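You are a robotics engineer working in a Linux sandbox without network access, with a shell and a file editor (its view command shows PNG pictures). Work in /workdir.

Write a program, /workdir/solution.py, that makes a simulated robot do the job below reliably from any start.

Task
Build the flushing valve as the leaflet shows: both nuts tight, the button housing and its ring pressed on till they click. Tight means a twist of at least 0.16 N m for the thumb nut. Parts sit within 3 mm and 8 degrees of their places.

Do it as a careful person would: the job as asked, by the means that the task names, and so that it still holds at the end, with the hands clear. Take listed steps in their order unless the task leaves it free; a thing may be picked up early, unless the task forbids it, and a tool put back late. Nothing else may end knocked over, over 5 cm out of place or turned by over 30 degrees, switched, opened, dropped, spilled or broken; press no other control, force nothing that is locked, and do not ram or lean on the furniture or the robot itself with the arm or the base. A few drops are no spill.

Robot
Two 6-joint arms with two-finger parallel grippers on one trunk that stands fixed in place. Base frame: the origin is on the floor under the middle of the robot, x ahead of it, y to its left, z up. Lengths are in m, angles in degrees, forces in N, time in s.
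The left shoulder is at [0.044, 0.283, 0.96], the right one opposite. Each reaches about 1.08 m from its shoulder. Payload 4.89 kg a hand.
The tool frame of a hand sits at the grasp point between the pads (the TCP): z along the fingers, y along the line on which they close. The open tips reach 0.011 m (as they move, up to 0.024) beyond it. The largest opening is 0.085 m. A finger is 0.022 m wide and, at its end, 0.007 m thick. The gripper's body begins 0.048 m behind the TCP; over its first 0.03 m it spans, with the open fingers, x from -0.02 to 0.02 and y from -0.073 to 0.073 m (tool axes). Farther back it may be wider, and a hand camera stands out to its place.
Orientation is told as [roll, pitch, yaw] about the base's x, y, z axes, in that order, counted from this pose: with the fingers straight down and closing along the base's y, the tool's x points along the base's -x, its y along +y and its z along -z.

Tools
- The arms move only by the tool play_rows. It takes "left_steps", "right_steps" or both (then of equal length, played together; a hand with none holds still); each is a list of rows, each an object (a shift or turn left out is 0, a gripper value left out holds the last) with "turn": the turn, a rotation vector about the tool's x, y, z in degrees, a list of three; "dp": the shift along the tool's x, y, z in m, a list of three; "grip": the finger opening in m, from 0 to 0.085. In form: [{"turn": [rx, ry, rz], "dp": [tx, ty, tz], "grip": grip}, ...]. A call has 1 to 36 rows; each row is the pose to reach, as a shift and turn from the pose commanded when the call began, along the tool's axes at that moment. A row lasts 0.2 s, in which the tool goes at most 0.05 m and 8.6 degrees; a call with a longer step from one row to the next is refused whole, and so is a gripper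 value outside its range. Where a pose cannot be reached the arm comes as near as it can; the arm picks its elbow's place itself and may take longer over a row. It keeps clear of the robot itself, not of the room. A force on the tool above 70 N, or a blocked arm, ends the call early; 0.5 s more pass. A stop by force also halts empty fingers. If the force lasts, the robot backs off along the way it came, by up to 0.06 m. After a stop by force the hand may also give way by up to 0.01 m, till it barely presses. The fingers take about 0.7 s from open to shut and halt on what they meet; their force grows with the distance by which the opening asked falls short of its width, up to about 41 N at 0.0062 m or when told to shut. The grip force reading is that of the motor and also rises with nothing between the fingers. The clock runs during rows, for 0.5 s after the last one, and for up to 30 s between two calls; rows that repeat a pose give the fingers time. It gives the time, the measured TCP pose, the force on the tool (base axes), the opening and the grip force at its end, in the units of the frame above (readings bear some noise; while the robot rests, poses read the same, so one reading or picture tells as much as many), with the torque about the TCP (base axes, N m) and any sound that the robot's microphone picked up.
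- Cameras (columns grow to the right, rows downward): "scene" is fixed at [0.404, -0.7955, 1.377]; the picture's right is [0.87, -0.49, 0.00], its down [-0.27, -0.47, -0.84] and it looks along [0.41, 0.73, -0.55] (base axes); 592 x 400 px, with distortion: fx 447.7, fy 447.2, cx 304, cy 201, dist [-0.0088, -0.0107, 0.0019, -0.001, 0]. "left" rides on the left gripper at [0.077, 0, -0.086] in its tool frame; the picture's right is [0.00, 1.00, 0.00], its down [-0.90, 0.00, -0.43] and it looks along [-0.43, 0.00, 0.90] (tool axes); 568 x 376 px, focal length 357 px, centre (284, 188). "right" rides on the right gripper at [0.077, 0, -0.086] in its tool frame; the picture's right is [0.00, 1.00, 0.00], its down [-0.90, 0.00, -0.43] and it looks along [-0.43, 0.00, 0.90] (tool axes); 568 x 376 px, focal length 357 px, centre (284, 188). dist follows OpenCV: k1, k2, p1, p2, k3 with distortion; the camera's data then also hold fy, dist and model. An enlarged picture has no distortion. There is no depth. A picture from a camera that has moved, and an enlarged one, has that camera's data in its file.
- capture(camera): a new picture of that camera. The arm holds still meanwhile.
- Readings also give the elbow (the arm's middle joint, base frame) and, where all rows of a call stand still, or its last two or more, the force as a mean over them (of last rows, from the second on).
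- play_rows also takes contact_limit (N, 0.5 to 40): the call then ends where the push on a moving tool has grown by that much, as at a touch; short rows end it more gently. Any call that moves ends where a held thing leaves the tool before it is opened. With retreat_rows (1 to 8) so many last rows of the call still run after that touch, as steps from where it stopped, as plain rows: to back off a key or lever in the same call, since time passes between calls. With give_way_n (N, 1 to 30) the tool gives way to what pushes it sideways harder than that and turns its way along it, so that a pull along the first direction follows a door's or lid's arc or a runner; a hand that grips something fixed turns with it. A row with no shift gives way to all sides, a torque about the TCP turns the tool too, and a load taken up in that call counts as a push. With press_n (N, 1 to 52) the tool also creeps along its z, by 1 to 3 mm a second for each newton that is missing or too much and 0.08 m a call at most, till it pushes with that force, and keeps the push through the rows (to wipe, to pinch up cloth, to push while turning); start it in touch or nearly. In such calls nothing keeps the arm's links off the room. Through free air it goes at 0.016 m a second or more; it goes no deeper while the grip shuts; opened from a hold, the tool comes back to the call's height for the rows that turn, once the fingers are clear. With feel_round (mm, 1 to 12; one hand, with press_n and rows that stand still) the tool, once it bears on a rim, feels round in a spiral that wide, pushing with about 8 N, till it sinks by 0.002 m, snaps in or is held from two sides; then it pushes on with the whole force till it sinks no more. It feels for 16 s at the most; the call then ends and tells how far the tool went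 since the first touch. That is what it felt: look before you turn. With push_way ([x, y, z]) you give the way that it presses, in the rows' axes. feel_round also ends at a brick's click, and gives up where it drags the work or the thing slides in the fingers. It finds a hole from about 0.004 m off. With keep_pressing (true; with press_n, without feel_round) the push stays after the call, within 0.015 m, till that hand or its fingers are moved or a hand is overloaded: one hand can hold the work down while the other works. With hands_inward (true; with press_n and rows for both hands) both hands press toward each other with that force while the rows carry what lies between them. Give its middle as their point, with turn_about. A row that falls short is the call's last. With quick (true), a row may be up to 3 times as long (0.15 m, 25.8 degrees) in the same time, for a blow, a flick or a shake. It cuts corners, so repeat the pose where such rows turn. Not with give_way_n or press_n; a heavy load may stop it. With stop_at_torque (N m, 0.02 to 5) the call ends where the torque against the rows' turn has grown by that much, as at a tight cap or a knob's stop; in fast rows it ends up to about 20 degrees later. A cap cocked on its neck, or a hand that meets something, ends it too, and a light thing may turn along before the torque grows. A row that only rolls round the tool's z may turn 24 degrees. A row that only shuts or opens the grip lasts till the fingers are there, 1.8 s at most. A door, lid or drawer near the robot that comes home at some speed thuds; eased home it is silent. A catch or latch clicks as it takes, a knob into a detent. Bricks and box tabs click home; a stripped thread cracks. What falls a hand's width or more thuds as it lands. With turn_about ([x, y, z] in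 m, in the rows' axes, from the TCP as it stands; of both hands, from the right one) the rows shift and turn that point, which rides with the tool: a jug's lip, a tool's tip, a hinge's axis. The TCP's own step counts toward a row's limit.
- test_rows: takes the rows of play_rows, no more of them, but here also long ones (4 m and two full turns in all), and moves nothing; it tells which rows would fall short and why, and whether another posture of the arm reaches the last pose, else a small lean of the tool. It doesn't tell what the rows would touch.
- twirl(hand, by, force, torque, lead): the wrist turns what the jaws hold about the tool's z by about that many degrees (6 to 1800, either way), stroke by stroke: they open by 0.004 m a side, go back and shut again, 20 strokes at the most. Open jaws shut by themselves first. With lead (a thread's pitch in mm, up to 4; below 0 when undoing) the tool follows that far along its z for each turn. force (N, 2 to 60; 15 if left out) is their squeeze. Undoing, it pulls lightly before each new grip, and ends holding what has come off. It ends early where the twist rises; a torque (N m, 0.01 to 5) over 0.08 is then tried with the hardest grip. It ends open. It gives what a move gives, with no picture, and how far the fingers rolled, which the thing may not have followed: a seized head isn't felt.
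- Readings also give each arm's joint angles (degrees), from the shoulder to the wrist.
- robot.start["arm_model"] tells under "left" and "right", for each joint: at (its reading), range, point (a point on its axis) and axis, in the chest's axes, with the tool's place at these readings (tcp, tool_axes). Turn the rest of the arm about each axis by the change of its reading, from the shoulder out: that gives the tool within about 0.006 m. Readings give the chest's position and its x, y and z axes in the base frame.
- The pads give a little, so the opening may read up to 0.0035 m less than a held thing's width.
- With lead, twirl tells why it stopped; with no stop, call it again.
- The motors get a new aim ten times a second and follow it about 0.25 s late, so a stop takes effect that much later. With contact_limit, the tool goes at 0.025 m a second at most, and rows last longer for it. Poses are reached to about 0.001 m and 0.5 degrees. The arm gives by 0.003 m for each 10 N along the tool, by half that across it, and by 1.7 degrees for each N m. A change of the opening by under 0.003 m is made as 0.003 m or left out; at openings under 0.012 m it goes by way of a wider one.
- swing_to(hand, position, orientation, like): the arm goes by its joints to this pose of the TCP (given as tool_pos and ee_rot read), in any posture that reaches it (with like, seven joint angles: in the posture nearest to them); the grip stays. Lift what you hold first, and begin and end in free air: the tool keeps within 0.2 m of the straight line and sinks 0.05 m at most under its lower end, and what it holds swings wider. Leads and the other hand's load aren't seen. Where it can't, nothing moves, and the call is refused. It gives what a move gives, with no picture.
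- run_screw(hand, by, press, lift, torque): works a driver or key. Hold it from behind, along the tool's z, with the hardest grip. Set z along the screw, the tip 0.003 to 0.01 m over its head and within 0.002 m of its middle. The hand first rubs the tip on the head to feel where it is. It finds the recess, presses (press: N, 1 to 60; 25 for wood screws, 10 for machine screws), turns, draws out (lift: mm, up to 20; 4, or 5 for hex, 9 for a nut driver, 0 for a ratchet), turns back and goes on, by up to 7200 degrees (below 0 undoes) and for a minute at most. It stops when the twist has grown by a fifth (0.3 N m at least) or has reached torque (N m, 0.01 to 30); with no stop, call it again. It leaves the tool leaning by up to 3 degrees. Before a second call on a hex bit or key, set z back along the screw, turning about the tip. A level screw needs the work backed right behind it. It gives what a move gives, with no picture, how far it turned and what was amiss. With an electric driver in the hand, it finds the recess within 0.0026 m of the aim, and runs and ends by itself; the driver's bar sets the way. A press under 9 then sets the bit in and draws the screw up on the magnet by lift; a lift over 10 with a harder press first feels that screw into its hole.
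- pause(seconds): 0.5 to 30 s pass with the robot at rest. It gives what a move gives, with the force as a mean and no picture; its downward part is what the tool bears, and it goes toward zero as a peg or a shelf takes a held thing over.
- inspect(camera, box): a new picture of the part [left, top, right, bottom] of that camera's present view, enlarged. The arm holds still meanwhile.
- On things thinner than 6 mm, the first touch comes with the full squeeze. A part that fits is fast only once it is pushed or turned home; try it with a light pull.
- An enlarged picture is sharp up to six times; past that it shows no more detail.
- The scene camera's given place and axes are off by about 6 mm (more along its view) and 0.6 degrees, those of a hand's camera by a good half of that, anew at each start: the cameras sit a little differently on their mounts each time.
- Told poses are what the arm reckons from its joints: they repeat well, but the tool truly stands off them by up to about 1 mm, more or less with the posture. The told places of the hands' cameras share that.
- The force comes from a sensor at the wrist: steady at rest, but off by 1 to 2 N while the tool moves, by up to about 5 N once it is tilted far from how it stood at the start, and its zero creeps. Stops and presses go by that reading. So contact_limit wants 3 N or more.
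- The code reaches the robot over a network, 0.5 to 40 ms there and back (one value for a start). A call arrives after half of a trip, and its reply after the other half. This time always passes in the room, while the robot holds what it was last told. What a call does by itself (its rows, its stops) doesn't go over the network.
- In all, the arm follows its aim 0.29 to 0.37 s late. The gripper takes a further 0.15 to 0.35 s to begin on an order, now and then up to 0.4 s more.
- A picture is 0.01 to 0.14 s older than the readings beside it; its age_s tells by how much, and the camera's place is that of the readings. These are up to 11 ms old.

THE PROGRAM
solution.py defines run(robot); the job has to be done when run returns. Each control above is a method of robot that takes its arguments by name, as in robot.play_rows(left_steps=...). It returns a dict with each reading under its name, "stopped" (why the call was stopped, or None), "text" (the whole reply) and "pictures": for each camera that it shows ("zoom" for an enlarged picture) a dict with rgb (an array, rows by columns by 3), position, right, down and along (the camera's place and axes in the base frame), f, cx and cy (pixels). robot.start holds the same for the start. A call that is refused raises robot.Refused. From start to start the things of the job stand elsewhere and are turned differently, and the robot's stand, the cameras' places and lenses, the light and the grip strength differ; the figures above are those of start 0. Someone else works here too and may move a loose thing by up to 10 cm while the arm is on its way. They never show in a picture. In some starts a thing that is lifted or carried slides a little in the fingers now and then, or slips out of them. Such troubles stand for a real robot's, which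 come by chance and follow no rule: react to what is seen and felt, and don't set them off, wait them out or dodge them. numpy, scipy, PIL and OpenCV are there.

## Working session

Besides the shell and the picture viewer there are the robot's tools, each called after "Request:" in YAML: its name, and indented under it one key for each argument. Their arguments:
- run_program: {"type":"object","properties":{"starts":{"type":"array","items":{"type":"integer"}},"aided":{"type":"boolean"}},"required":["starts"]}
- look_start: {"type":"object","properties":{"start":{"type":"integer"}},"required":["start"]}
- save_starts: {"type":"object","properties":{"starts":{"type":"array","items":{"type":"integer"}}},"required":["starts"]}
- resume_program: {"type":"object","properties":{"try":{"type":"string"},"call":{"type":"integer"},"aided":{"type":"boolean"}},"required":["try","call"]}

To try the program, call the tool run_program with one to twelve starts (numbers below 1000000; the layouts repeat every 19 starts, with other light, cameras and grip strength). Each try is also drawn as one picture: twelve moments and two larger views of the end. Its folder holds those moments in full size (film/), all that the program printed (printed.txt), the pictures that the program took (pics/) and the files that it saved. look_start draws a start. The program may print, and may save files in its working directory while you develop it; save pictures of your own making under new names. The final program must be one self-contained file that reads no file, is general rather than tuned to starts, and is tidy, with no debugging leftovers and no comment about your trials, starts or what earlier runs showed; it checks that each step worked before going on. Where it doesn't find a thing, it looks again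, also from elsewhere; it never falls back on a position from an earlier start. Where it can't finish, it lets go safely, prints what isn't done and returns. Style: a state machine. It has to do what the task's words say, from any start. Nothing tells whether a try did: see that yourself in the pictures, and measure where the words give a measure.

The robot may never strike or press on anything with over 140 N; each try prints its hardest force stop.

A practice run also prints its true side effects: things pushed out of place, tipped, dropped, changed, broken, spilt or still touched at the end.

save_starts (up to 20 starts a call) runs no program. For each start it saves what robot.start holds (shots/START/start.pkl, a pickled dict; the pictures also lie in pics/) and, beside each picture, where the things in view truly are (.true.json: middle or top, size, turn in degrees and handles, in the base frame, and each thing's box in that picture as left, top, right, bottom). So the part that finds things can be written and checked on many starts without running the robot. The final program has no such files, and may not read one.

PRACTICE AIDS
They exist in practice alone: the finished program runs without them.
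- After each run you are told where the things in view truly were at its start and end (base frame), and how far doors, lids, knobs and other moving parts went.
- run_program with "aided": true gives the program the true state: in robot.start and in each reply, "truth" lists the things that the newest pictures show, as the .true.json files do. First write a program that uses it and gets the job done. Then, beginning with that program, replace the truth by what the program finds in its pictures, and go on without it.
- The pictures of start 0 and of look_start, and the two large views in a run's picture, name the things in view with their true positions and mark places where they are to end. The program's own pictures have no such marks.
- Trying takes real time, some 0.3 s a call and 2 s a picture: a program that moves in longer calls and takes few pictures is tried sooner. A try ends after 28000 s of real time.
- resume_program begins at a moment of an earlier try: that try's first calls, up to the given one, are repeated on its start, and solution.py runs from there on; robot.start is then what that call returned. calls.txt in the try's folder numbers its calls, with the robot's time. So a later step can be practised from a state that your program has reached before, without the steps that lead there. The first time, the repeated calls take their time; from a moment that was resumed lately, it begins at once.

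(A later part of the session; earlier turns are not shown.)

```bash
cd /workdir && wc src/*.py && ls runs | tail -20 && cat dev/build.sh
```

```text
   97   323  2578 src/a_base.py
  191  1141  8963 src/b_shapes.py
  196  1381 11116 src/c_fit.py
   85   427  3311 src/d_hand.py
  188   982  8810 src/e_arm.py
  180  1080  9291 src/f_survey.py
  416  2784 22017 src/g_plan.py
  550  2985 28626 src/h_job.py
 1903 11103 94712 total
025_start14
025_start16
025_start18
025_start19
025_start20
025_start21
026_start1
026_start10
026_start16
026_start18
026_start3
026_start5
027_start1
027_start10
027_start12
027_start15
027_start16
027_start18
027_start3
027_start5
#!/bin/bash
# usage: dev/build.sh [extra files...]  -> solution.py
cd /workdir; cat src/*.py "$@" > solution.py; python3 -c "compile(open('solution.py').read(),'s','exec')"
```

```bash
cd /workdir && cat src/h_job.py
```

```text
# ---------------------------------------------------------------- the state machine

class State(Enum):
    PLAN = auto()
    SURVEY = auto()
    CALIBRATE = auto()
    DRAW_BASE = auto()
    PICK = auto()
    SET_DOWN = auto()
    AIM = auto()
    INSERT = auto()
    TIGHTEN = auto()
    PRESS = auto()
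    CHECK = auto()
    RECOVER = auto()
    FINISH = auto()


class Job:
    # The effort that one step of the leaflet may take: a plan counts 1, a setback 3.
    PATIENCE = 90
    GOOD_SUPPORT, CERTAIN, CERTAIN_FALLEN = 0.5, 0.6, 0.66
    SURVEY_HEIGHT = 1.10
    # Where the left hand looks from (x, y, yaw), in two rounds; the right hand mirrors it.
    SURVEY_ROUNDS = (((0.62, 0.45, 0), (0.80, 0.45, 0), (0.80, 0.14, 0), (0.62, 0.14, 0)),
                     ((0.55, 0.60, 0), (0.85, 0.55, -40), (0.84, 0.30, -50), (0.72, 0.02, 0), (0.55, 0.28, 0)))
    # The hand's roll, the camera's distance and the hand's lean for the views of the base.
    CALIBRATION_VIEWS = ((0, 0.25, 0), (0, 0.30, -15), (-70, 0.33, 0), (-140, 0.25, 0), (-70, 0.27, 25),
                         (0, 0.33, 0), (70, 0.27, 25), (140, 0.32, 0), (70, 0.25, 0))
    NUT_TORQUE, NUT_PITCH, NUT_TIPS = 0.22, 1.25, 11 * MM

    def __init__(self, robot):
        self.link = Link(robot)
        self.arms = [Arm(self.link, side) for side in ("left", "right")]
        self.bench = Bench(self.arms)
        self.effort, self.jams, self.searches = 0, 0, 0
        self.surveyed, self.fallen, self.base_spot = False, set(), None
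        self.hold, self.holding, self.nut_is_tight = None, False, False
        self.set_down_at, self.seat_on_base = None, None

    @property
    def step(self):
        return STEPS[len(self.bench.fitted)]

    @property
    def seat(self):
        return self.bench.base.pose @ self.seat_on_base

    @property
    def fastening(self):
        """The state that is yet to fasten the step's part, if any."""
        if self.step.kind == "nut" and not self.nut_is_tight:
            return State.TIGHTEN
        return State.PRESS if self.step.press and not self.link.clicked else None

    def run(self, state=State.PLAN):
        while state:
            try:
                state = getattr(self, state.name.lower())()
            except Setback as setback:
                print(f"{state.name.lower()}: {setback}")
                self.effort += 3
                hopeless = self.effort > self.PATIENCE + 9
                state = None if state is State.FINISH else State.FINISH if hopeless else State.RECOVER

    # ---- moving

    def carried(self, arm):
        """What the arm has in its fingers, as a list."""
        if not (self.holding and self.hold.arm is arm):
            return []
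        self.hold.part.pose = arm.tool @ self.hold.in_hand
        return [self.hold.part]

    def clear_height(self, arm, tool, gap):
        """The least height, from the tool's own upward, at which the hand and its load pass over all that is near."""
        carried = self.carried(arm)
        hanging = np.vstack([box_corners(np.vstack([finger_boxes(gap), PALM_BOXES]))]
                            + [apply(self.hold.in_hand, part.shape.outline) for part in carried])
        tops = [part.top for part in self.bench.parts(but=carried)
                if norm((part.outline - tool[:3, 3])[:, :2]).min() < (0.11 if carried else 0.2)]
        rise = max(0, max(tops + [arm.table_z + 0.025]) + 0.016 - apply(tool, hanging)[:, 2].min())
        obstacles = self.bench.obstacles(but=carried)
        while rise < 0.2 and arm.clearance(arm.drawn_in(shifted(tool, rise * EZ)), gap, obstacles) < 0.008:
            rise += 0.02
        return tool[2, 3] + rise

    def travel(self, arm, goal, gap=None):
        """Rises, crosses over all that stands near the way, comes down to the goal and comes to rest."""
        for other in self.arms:
            if other is not arm and goal is not arm.rest and norm((other.tool - other.rest)[:3, 3]) > 0.02:
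                self.travel(other, other.rest)
        start = arm.tool
        way = [start, *arm.line(start, goal, 0.08, 14.5)]
        heights = ndimage.maximum_filter1d([self.clear_height(arm, tool, min(arm.gap, gap or OPEN)) for tool in way], 3)
        heights = np.minimum(np.maximum.accumulate(heights), np.maximum.accumulate(heights[::-1])[::-1])
        up, down = arm.column(start, heights[0] - start[2, 3])[1:], arm.column(goal, heights[-1] - goal[2, 3])[::-1]
        across = [arm.drawn_in(shifted(tool, (height - tool[2, 3]) * EZ)) for tool, height in zip(way, heights)][1:-1]
        if gap is not None and heights[0] > start[2, 3] + 0.005:
            arm.go(*up)
            up = []
        arm.go(*up, *across, *down, shift=0.03 if self.carried(arm) else arm.ROW_SHIFT, gap=gap)
        arm.pause()

    def grips(self):
        """Whether the fingers press on something as wide as the part."""
        arm = self.hold.arm
        return arm.squeezes and -5.5 - self.hold.grip.gives < arm.gap / MM - self.hold.grip.width < 1.5

    def check_grip(self):
        if not self.grips():
            self.holding = False
            raise Setback(f"the {self.hold.part.kind} is not in the fingers")

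    def let_go(self, spare, height):
        """Opens by this much (mm) and rises till the finger tips are over this height."""
        arm, gap = self.hold.arm, (self.hold.grip.width + spare) * MM
        self.carried(arm)
        arm.grip(gap)
        self.holding = False
        arm.go(*arm.column(arm.tool, max(0.003, height - lowest_finger(arm.tool, gap)))[1:], shift=0.02)

    def over_seat(self):
        """How far the held part is over its seat."""
        return self.carried(self.hold.arm)[0].place[2] - self.seat[2, 3]

    # ---- looking

    def locate(self, arm, part, window, turns=(0,)):
        """Fits a part in an enlarged picture, within the window (m) round where it is thought to be."""
        carried = self.carried(arm)
        fit = part.find(arm.zoom(part.outline, window, carried), window, turns, self.bench.parts(but=[part, *carried]))
        if fit.support < self.GOOD_SUPPORT:
            raise Setback(f"the {part.kind} is not where it was")
        return fit

    def locate_valve(self, arm, window, within=6):
        base = self.bench.base
        self.bench.move_valve(self.locate(arm, base, window, base.turns(2, within)).standing_at(arm.table_z))

    def search_valve(self, found):
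        """Finds the valve again and adds it to what is found, and so the step's part if it is on the way to its seat."""
        bench, step, place = self.bench, self.step, self.bench.base.place
        arm = min(self.arms, key=lambda arm: (arm.calibrated_from, arm.distance_to(place)))
        yaw = heading(place - arm.shoulder) + (0, 50, -50)[self.searches % 3]
        self.travel(arm, arm.drawn_in(pose(place + 0.24 * EZ, tool_axes(yaw))), OPEN)
        self.locate_valve(arm, 0.02)
        found += [part for part in bench.valve if part not in found]
        shape, seat = SHAPES[step.kind], bench.base.pose @ step.seat
        if step.kind in self.fallen & set(bench.missing(found)) and all(part.foot < seat[2, 3] - 0.01 for part in found
                                                                        if part not in bench.valve):
            guesses = [shifted(seat, z * MM * EZ) for z in np.arange(0, step.entry - step.z + 2, 3)]
            shot = arm.zoom(np.vstack([apply(guess, shape.outline) for guess in guesses]), 0.012)
            fit = climb(shot, shape, match(shot, shape, guesses, 0.012, ANY_WAY, found, tries=10), found)
            if fit.certainty > self.CERTAIN_FALLEN:
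                found.append(Part(step.kind, fit.pose))

    def search_view(self, arm, view, found, fallen):
        """Adds the missing parts that the view shows to what is found."""
        tried = set()
        while patches := [patch for patch in view.patches() if patch.tobytes() not in tried]:
            for patch in patches:
                tried.add(patch.tobytes())
                suspects = list(view.suspects(patch, self.bench.missing(found), fallen, self.bench.where_to_search()))
                if suspects and (part := self.identify(arm, suspects, found, fallen)):
                    for new in self.bench.set_base(part) if part.kind == "base" else [part]:
                        found.append(new)
                        view.blot_out(new)

    def identify(self, arm, suspects, known, fallen):
        """The suspect, if any, that an enlarged picture confirms by its edges."""
        shot = arm.zoom(np.vstack([part.outline for part in suspects]), 0.02)
        fits = {part: part.find(shot, 0.02, part.turns(5), known) for part in suspects}
        for part in sorted(suspects, key=lambda part: -fits[part].certainty)[:4]:
            if part.kind in fallen:
                fits[part] = climb(shot, part.shape, fits[part], known)
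        part = max(suspects, key=lambda part: fits[part].certainty + 0.05 * (tilt(fits[part].pose) < 2.5))
        if fits[part].certainty < (self.CERTAIN if tilt(fits[part].pose) < 2.5 else self.CERTAIN_FALLEN):
            return None
        if part.kind in fallen:
            part.take_pose(fits[part], arm.table_z)
        else:
            part.pose = fits[part].standing_at(arm.table_z)
        return part

    def measure_in_hand(self):
        """Finds how the part sits in the fingers; it may have slid down or swung between the pads."""
        hold, arm = self.hold, self.hold.arm
        part, tool = self.carried(arm)[0], arm.tool
        shot = arm.zoom(np.vstack([part.outline, part.outline - 0.015 * EZ]), 0.006)
        seen = tool @ shifted(hold.in_hand, hold.misjudged)
        pinched_at = apply(tool, EZ * (finger_tip(arm.gap) - 0.005))

        def best_fit(shape, guesses, tries):
            spread = (2, 0.7, 3, 0.7, 5, 3 if part.kind in PERIODS else 0.1)
            return match(shot, shape, guesses, 0.008, spread, frame=tool[:3, :3], tries=tries)

        shapes = [part.shape.squashed(hold.in_hand[1, :3], min(1, (arm.gap / MM + more) / hold.grip.width))
                  for more in (-0.6, 0, 0.6, 1.2, 1.8)] if hold.grip.gives else [part.shape]
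        fit, shape = max(((best_fit(shape, [seen], 1), shape) for shape in shapes), key=lambda pair: pair[0].merit())
        if fit.support < 0.85:
            angles = np.arange(-25, 25, np.degrees(2.5 * MM / norm(part.outline - pinched_at).max()))
            moved = best_fit(shape, [shifted(turned_about(seen, pinched_at, turn(tool[:3, 1], angle)), -slide * EZ)
                                     for angle in angles for slide in np.arange(0, max(MM, hold.depth(part.pose)), 0.004)], 16)
            fit = moved if moved.merit() > fit.merit() + 0.1 else fit
        if fit.support < self.GOOD_SUPPORT + 0.15:
            raise Setback(f"the {part.kind} is not seen in the fingers")
        # A part does not rise in the fingers: what looks like that is an error of distance.
        rise = max(0, (apply(fit.pose @ inverse(seen), pinched_at) - pinched_at)[2])
        hold.in_hand = shifted(inverse(tool) @ shifted(fit.pose, rise * fit.sight / max(0.5, -fit.sight[2])), -hold.misjudged)

    # ---- the states

    def plan(self):
        """Chooses what to do next: survey, clear the way for the base, draw it near, shift a part, or fit one."""
        bench = self.bench
        self.effort += 1
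        if len(bench.fitted) == len(STEPS) or self.effort > self.PATIENCE:
            return State.FINISH
        if not self.surveyed:
            return State.SURVEY
        if self.base_spot is None:
            self.base_spot = bench.base.place if bench.fitted and bench.builders(bench.base.place) else bench.base_spot()
        base_is_there = norm((self.base_spot - bench.base.place)[:2]) < 0.015 and bench.builders(bench.base.place)
        if base_is_there:
            self.base_spot = bench.base.place
        self.set_down_at, self.jams = None, 0
        return self.plan_for_next_part() if base_is_there else self.plan_for_base()

    def plan_for_base(self):
        bench = self.bench
        if blocking := bench.in_the_way(self.base_spot):
            return self.plan_to_shift(blocking)
        self.hold = bench.base_hold(self.base_spot)
        return self.with_true_camera(State.DRAW_BASE) if self.hold else self.plan_to_shift(bench.neighbours(bench.base))

    def plan_for_next_part(self):
        """Far and awkward parts are brought near first, while the valve is still low."""
        bench, spot, step = self.bench, self.base_spot, self.step
        parts = [part for part in bench.loose if part.kind == step.kind]
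        parts = [part for part in parts if bench.sits(part, step, step.near)] or parts
        if self.is_fitted(parts[0]):
            return self.count_as_fitted(parts[0])
        awkward = (part for part in bench.loose
                   if not bench.fitted and part not in parts and not bench.hold_to_fit(part, part.pose, spot))
        if shift := first(bench.hold_to_shift(part, spot) for part in awkward):
            self.hold, self.set_down_at = shift
            return self.with_true_camera(State.PICK)
        self.hold = first(bench.hold_to_fit(part, part.pose, spot, step) for part in parts)
        return self.with_true_camera(State.PICK) if self.hold else self.plan_to_shift(parts, step)

    def plan_to_shift(self, parts, step=None):
        """Shifts one of these parts, or else what keeps the hands from them: the valve or another part."""
        bench, spot = self.bench, self.base_spot
        shift = first(bench.hold_to_shift(part, spot, step) for part in parts)
        if not shift and step and norm((parts[0].middle - bench.base.place)[:2]) < 0.15:
            with suppress(Setback):
                self.base_spot = bench.base_spot(away_from=parts[0])
                return self.plan_for_base()
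        shift = shift or first(bench.hold_to_shift(other, spot) for part in parts for other in bench.neighbours(part))
        if not shift:
            raise Setback("no hand gets at what is needed next")
        self.hold, self.set_down_at = shift
        return self.with_true_camera(State.PICK)

    def with_true_camera(self, state):
        """That state, unless the hand's camera is yet to be calibrated, or can now be from nearer by."""
        arm = self.hold.arm
        can_do_better = arm.calibrated_from > Bench.BUILD_RADIUS >= arm.distance_to(self.bench.base.place)
        return State.CALIBRATE if arm.calibrated_from == np.inf or can_do_better else state

    def is_fitted(self, part):
        return not self.fastening and self.bench.sits(part, self.step, self.step.near if self.step.press else 2.5)

    def count_as_fitted(self, part):
        part.pose = level(part.pose, self.bench.base.place[2] + self.step.z * MM)
        self.bench.loose.remove(part)
        self.bench.fitted.append(part)
        self.effort, self.hold, self.nut_is_tight, self.link.clicked = 0, None, False, False
        return State.PLAN

    def survey(self):
        """Looks over the table from above till the base and all loose parts are found, each time from other places."""
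        bench, found, views = self.bench, [], []
        elsewhere = 0.04 * direction(137 * self.searches) * (self.searches > 0)
        for stations, fallen in zip(self.SURVEY_ROUNDS, (self.fallen, set(TIPPED) if self.fallen else ())):
            if bench.base:
                with suppress(Setback):
                    self.search_valve(found)
            for arm, (x, y, yaw) in product(self.arms, stations):
                station = pose(elsewhere + (x, arm.sign * y, self.SURVEY_HEIGHT), tool_axes(arm.sign * yaw))
                self.travel(arm, arm.drawn_in(station), OPEN)
                views.append(View(arm.capture(), found))
                self.search_view(arm, views[-1], found, fallen)
            self.searches += 1
            if not bench.missing(found):
                bench.loose = [part for part in found if part not in bench.valve]
                bench.table, self.base_spot, self.surveyed = Table(views, found), None, True
                return State.PLAN
        self.effort += 6
        raise Setback(f"not found on the table: {', '.join(bench.missing(found))}")

    def calibrate(self):
        """Finds how the hand's camera sits on its mount, from views of the base from all round."""
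        arm, bench, views = self.hold.arm, self.bench, []
        middle, ahead = apply(bench.base.pose, 0.07 * EZ), heading(bench.base.place - arm.shoulder)
        distance_to_base, obstacles = arm.distance_to(bench.base.place), bench.obstacles()
        for roll, distance, lean in self.CALIBRATION_VIEWS:
            axes = tool_axes(ahead + roll) @ turn(EY, lean) @ arm.mount[:3, :3]
            tool = pose(middle - distance * axes[:, 2], axes) @ inverse(arm.mount)
            tools = [turned_about(tool, middle, turn(direction(ahead - 90), tip)) for tip in range(0, 51, 10)]
            tools = [shifted(tool, max(0, bench.valve_top + 0.035 - tool[2, 3]) * EZ) for tool in tools]
            for tool in [tool for tool in tools if arm.reaches(tool, 0.004) and arm.clearance(tool, OPEN, obstacles) > 0.015][:1]:
                self.travel(arm, tool, OPEN)
                fit = self.locate(arm, bench.base, 0.015, (0, 2, -2))
                views.append((arm.tool, inverse(arm.tool @ arm.mount) @ fit.pose))
                bench.move_valve(level(fit.pose))
        while len(views) >= 4:
            mount, found, misses = solve_mount(views, arm.mount, level(bench.base.pose, arm.table_z))
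            if misses.max() < 0.7 * MM:
                arm.mount, arm.table_z = mount, found[2, 3]
                bench.move_valve(level(found))
                break
            if len(views) <= 5:
                raise Setback("the views of the base don't agree")
            del views[misses.argmax()]
        arm.calibrated_from = distance_to_base
        return State.PLAN

    def draw_base(self):
        """Takes the base by a post and slides it to its spot."""
        bench, hold, arm = self.bench, self.hold, self.hold.arm
        self.travel(arm, shifted(backed_off(hold.tool_for(bench.base.pose)), 0.03 * EZ), OPEN)
        self.locate_valve(arm, 0.02)
        grasp = hold.tool_for(bench.base.pose)
        arm.go(backed_off(grasp), gap=hold.grip.opening)
        arm.go(grasp, contact_limit=4)
        arm.grip(0)
        gripped, start = self.grips(), arm.tool
        slid = gripped and arm.move(shifted(start, bench.post_shift(hold, self.base_spot)), contact_limit=25)
        bench.move_valve(bench.drawn(hold, (arm.tool - start)[:3, 3] * [1, 1, 0]))
        arm.grip(hold.grip.opening)
        arm.go(backed_off(arm.tool), shift=0.02)
        arm.go(shifted(arm.tool, 0.03 * EZ), gap=OPEN)
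        arm.pause()
        if not slid:
            raise Setback("the base did not come along")
        self.locate_valve(arm, 0.03, within=50)
        self.surveyed = not self.fallen
        return State.PLAN

    def pick(self):
        """Looks at the part from close by, comes down round it, looks again and takes it."""
        hold, step = self.hold, self.step
        arm, part = hold.arm, hold.part

        def over_part(height):
            return shifted(hold.tool_for(part.pose), (hold.depth(part.pose) + height) * EZ)

        self.travel(arm, arm.drawn_in(over_part(0.035)), hold.grip.opening)
        part.take_pose(self.locate(arm, part, 0.02, part.turns(4, 8)), arm.table_z)
        arm.go(over_part(0.006))
        arm.go(hold.tool_for(part.pose), contact_limit=5)
        fit = self.locate(arm, part, 0.005)
        part.take_pose(fit, arm.table_z)
        arm.settle_at(hold.tool_for(part.pose))
        hold.in_hand = inverse(arm.tool) @ part.pose
        hold.misjudged = (fit.pose[:3, 3] - part.place) @ arm.tool[:3, :3] * (not part.lies)
        in_place = part.kind == step.kind and self.bench.sits(part, step, step.near)
        arm.grip(hold.grip.closing)
        self.holding = True
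        self.check_grip()
        if in_place and (step.kind == "nut" or step.press):
            self.seat_on_base, self.nut_is_tight = step.seat, False
            return self.fastening or State.CHECK
        self.holding = arm.move(arm.drawn_in(shifted(arm.tool, 0.015 * EZ)), shift=0.005, contact_limit=8)
        if not self.holding:
            raise Setback(f"the {part.kind} did not come up")
        self.check_grip()
        return State.AIM if self.set_down_at is None else State.SET_DOWN

    def set_down(self):
        """Puts the held part on a free place of the table."""
        hold, part, arm = self.hold, self.hold.part, self.hold.arm
        place = shifted(self.set_down_at, (arm.table_z - TABLE_Z) * EZ)
        self.travel(arm, arm.drawn_in(shifted(hold.tool_for(place), 0.04 * EZ)))
        for _ in range(2):
            self.check_grip()
            with suppress(Setback):
                self.measure_in_hand()
            if self.carried(arm)[0].foot > arm.table_z + 0.005:
                there = hold.tool_for(place)
                arm.move(shifted(there, 0.012 * EZ), shifted(there, -0.003 * EZ), shift=0.003, contact_limit=4)
            if self.carried(arm)[0].foot < arm.table_z + 0.005:
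                break
        else:
            raise Setback(f"the {part.kind} met something over the table")
        self.let_go(hold.grip.spare, part.top + 0.03)
        arm.pause()
        if tilt(place) > 1:
            self.surveyed = False
        else:
            part.pose = level(part.pose, arm.table_z)
            part.pose = self.locate(arm, part, 0.01, part.turns(4, 8)).standing_at(arm.table_z)
        return State.PLAN

    def aim(self):
        """Measures the part in the fingers and its seat from one and the same pose beside the seat."""
        hold, bench, step, arm = self.hold, self.bench, self.step, self.hold.arm
        for _ in range(3):
            way = bench.way_in(hold, step)
            if way is None:
                raise Setback(f"the {step.kind} can't be fitted as it is held")
            self.seat_on_base = inverse(bench.base.pose) @ way[0]
            self.travel(arm, way[1])
            self.check_grip()
            self.measure_in_hand()
            self.locate_valve(arm, 0.012)
            if tilt(self.carried(arm)[0].pose) < 2:
                break
        guide = bench.guide(step)
        if guide is not bench.base:
            shot = arm.zoom(guide.outline[guide.outline[:, 2] > guide.outline[:, 2].max() - 0.02], 0.006, self.carried(arm))
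            fit = match(shot, guide.shape, [guide.pose], 0.002, (1, 1, 1, 0.05, 0.05, 0.1),
                        [part for part in bench.fitted if part is not guide])
            if fit.support < self.GOOD_SUPPORT:
                raise Setback(f"the {step.guide} is not seen clearly")
            off = (fit.standing_at(guide.pose[2, 3]) - bench.nominal(step))[:3, 3] * [1, 1, 0]
            self.seat_on_base = shifted(self.seat_on_base, off @ bench.base.pose[:3, :3])
        return State.INSERT

    def insert(self):
        """Brings the part over its seat and lowers it till it gets there or bears on something."""
        arm, grip, step = self.hold.arm, self.hold.grip, self.step
        seated = self.hold.tool_for(self.seat)
        aside, in_line_at = step.aside or (0, step.entry)

        def at(height, x=0.0):
            return shifted(seated, self.bench.base.pose[:3, :3] @ [x, 0, height - step.z] * MM)

        arm.go(at(step.z + (arm.tool - seated)[2, 3] / MM, aside), shift=0.015)
        if arm.move(at(step.entry + 3, aside), contact_limit=5):
            arm.settle_at(at(step.entry + 3, aside))
            way = [at(in_line_at, aside), at(in_line_at)] if step.aside else []
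            arm.move(*way, at(step.entry - 4 if grip.gives else step.z + (step.drop or -2)), shift=0.003, contact_limit=5)
        self.check_grip()
        if grip.gives and self.over_seat() < (step.entry - step.z - 1) * MM:
            # Squeezed, a soft part binds on its guide; eased, it slides down between the fingers.
            arm.grip((grip.width + 0.5) * MM)
            arm.pause(1.5)
            arm.move(at(step.z + 2), shift=0.004, contact_limit=8)
            return State.CHECK
        if self.over_seat() < step.near * MM:
            return self.fastening or State.CHECK
        self.jams += 1
        if self.jams == 3:
            raise Setback(f"the {step.kind} does not go in")
        print(f"insert: the {step.kind} caught on its way in")
        return State.AIM

    def tighten(self):
        """Runs the nut down its stud till the wrist feels the torque, taking it low down before each run."""
        arm, grip = self.hold.arm, self.hold.grip
        arm.grip((grip.width + 10) * MM)
        self.holding = False
        for _ in range(5):
            height = self.seat[2, 3] + self.NUT_TIPS + finger_tip(grip.width * MM)
            arm.move(shifted(arm.tool, (height - arm.tool[2, 3]) * EZ), contact_limit=5)
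            reply = self.link.call("twirl", hand=arm.side, by=1800, force=15, torque=self.NUT_TORQUE, lead=self.NUT_PITCH)
            self.nut_is_tight = "torque" in (reply["stopped"] or "")
            if self.nut_is_tight:
                return State.CHECK
            if reply["stopped"]:
                break
        raise Setback("the nut does not get tight")

    def press(self):
        """Pushes the part on in the fingers and, if that isn't enough, with the finger tips, till it clicks."""
        arm, (gap, height) = self.hold.arm, self.step.press
        arm.push(20)
        if self.link.clicked:
            return State.CHECK
        height = arm.table_z + height * MM
        self.let_go(8, height + 0.024)
        arm.grip(gap * MM)
        tips_on_part = pose(np.append(self.seat[:2, 3], height + finger_tip(gap * MM)), tool_axes(yaw_and_lean(arm.tool[:3, :3])[0]))
        arm.settle_at(shifted(tips_on_part, (arm.tool - tips_on_part)[2, 3] * EZ))
        arm.move(tips_on_part, shift=0.004, contact_limit=5)
        for force in (50, 52):
            if not self.link.clicked:
                arm.push(force)
        if gap:
            arm.grip((gap + 8) * MM)
        arm.go(shifted(tips_on_part, 0.03 * EZ), shift=0.01)
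        if not self.link.clicked:
            raise Setback(f"the {self.step.kind} did not click")
        return State.CHECK

    def check(self):
        """Lets go, and looks whether the part sits in its place."""
        arm, part = self.hold.arm, self.hold.part
        self.let_go(8, max(self.bench.valve_top, Part(part.kind, self.seat).top) + 0.025)
        part.pose = level(self.seat)
        arm.go(shifted(arm.tool, 0.005 * EZ), gap=OPEN)
        arm.pause()
        self.locate_valve(arm, 0.012)
        part.pose = level(self.seat)
        part.pose = self.locate(arm, part, 0.003).pose
        if not self.is_fitted(part):
            raise Setback(f"the {part.kind} is not in its place")
        return self.count_as_fitted(part)

    def recover(self):
        """Gets the hand clear and sets down what it still holds, so that all can be surveyed anew."""
        self.surveyed = False
        if not (hold := self.hold):
            return State.PLAN
        arm, part = hold.arm, hold.part
        self.fallen |= {part.kind} & set(TIPPED)
        self.holding = self.holding and self.grips()
        if self.carried(arm):
            axes = np.eye(3) if self.set_down_at is None else self.set_down_at[:3, :3]
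            self.set_down_at = self.bench.free_place(hold, axes, self.base_spot)
            if self.set_down_at is None:
                raise Setback(f"there is no free place for the {part.kind}")
            return State.SET_DOWN
        self.bench.loose = [other for other in self.bench.loose if other is not part]
        if arm.tool[2, 3] < self.SURVEY_HEIGHT - 0.06:
            arm.grip(max(arm.gap, hold.grip.opening) if arm.gap > 5 * MM else 0.012)
            arm.go(*arm.column(arm.tool, self.SURVEY_HEIGHT - 0.05 - arm.tool[2, 3])[1:], shift=0.02)
        self.hold = None
        return State.PLAN

    def finish(self):
        """Tells what isn't done, puts down what is still held, and draws both hands back."""
        if undone := [step.kind for step in STEPS[len(self.bench.fitted):]]:
            print("Not done:", ", ".join(undone))
        for arm in self.arms:
            for part in self.carried(arm):
                arm.move(shifted(arm.tool, (arm.table_z - part.foot) * EZ), shift=0.005, contact_limit=4)
                self.let_go(self.hold.grip.spare, self.bench.valve_top + 0.03)
        for arm in self.arms:
            self.travel(arm, arm.rest)
        return None


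def run(robot):
    Job(robot).run()
```

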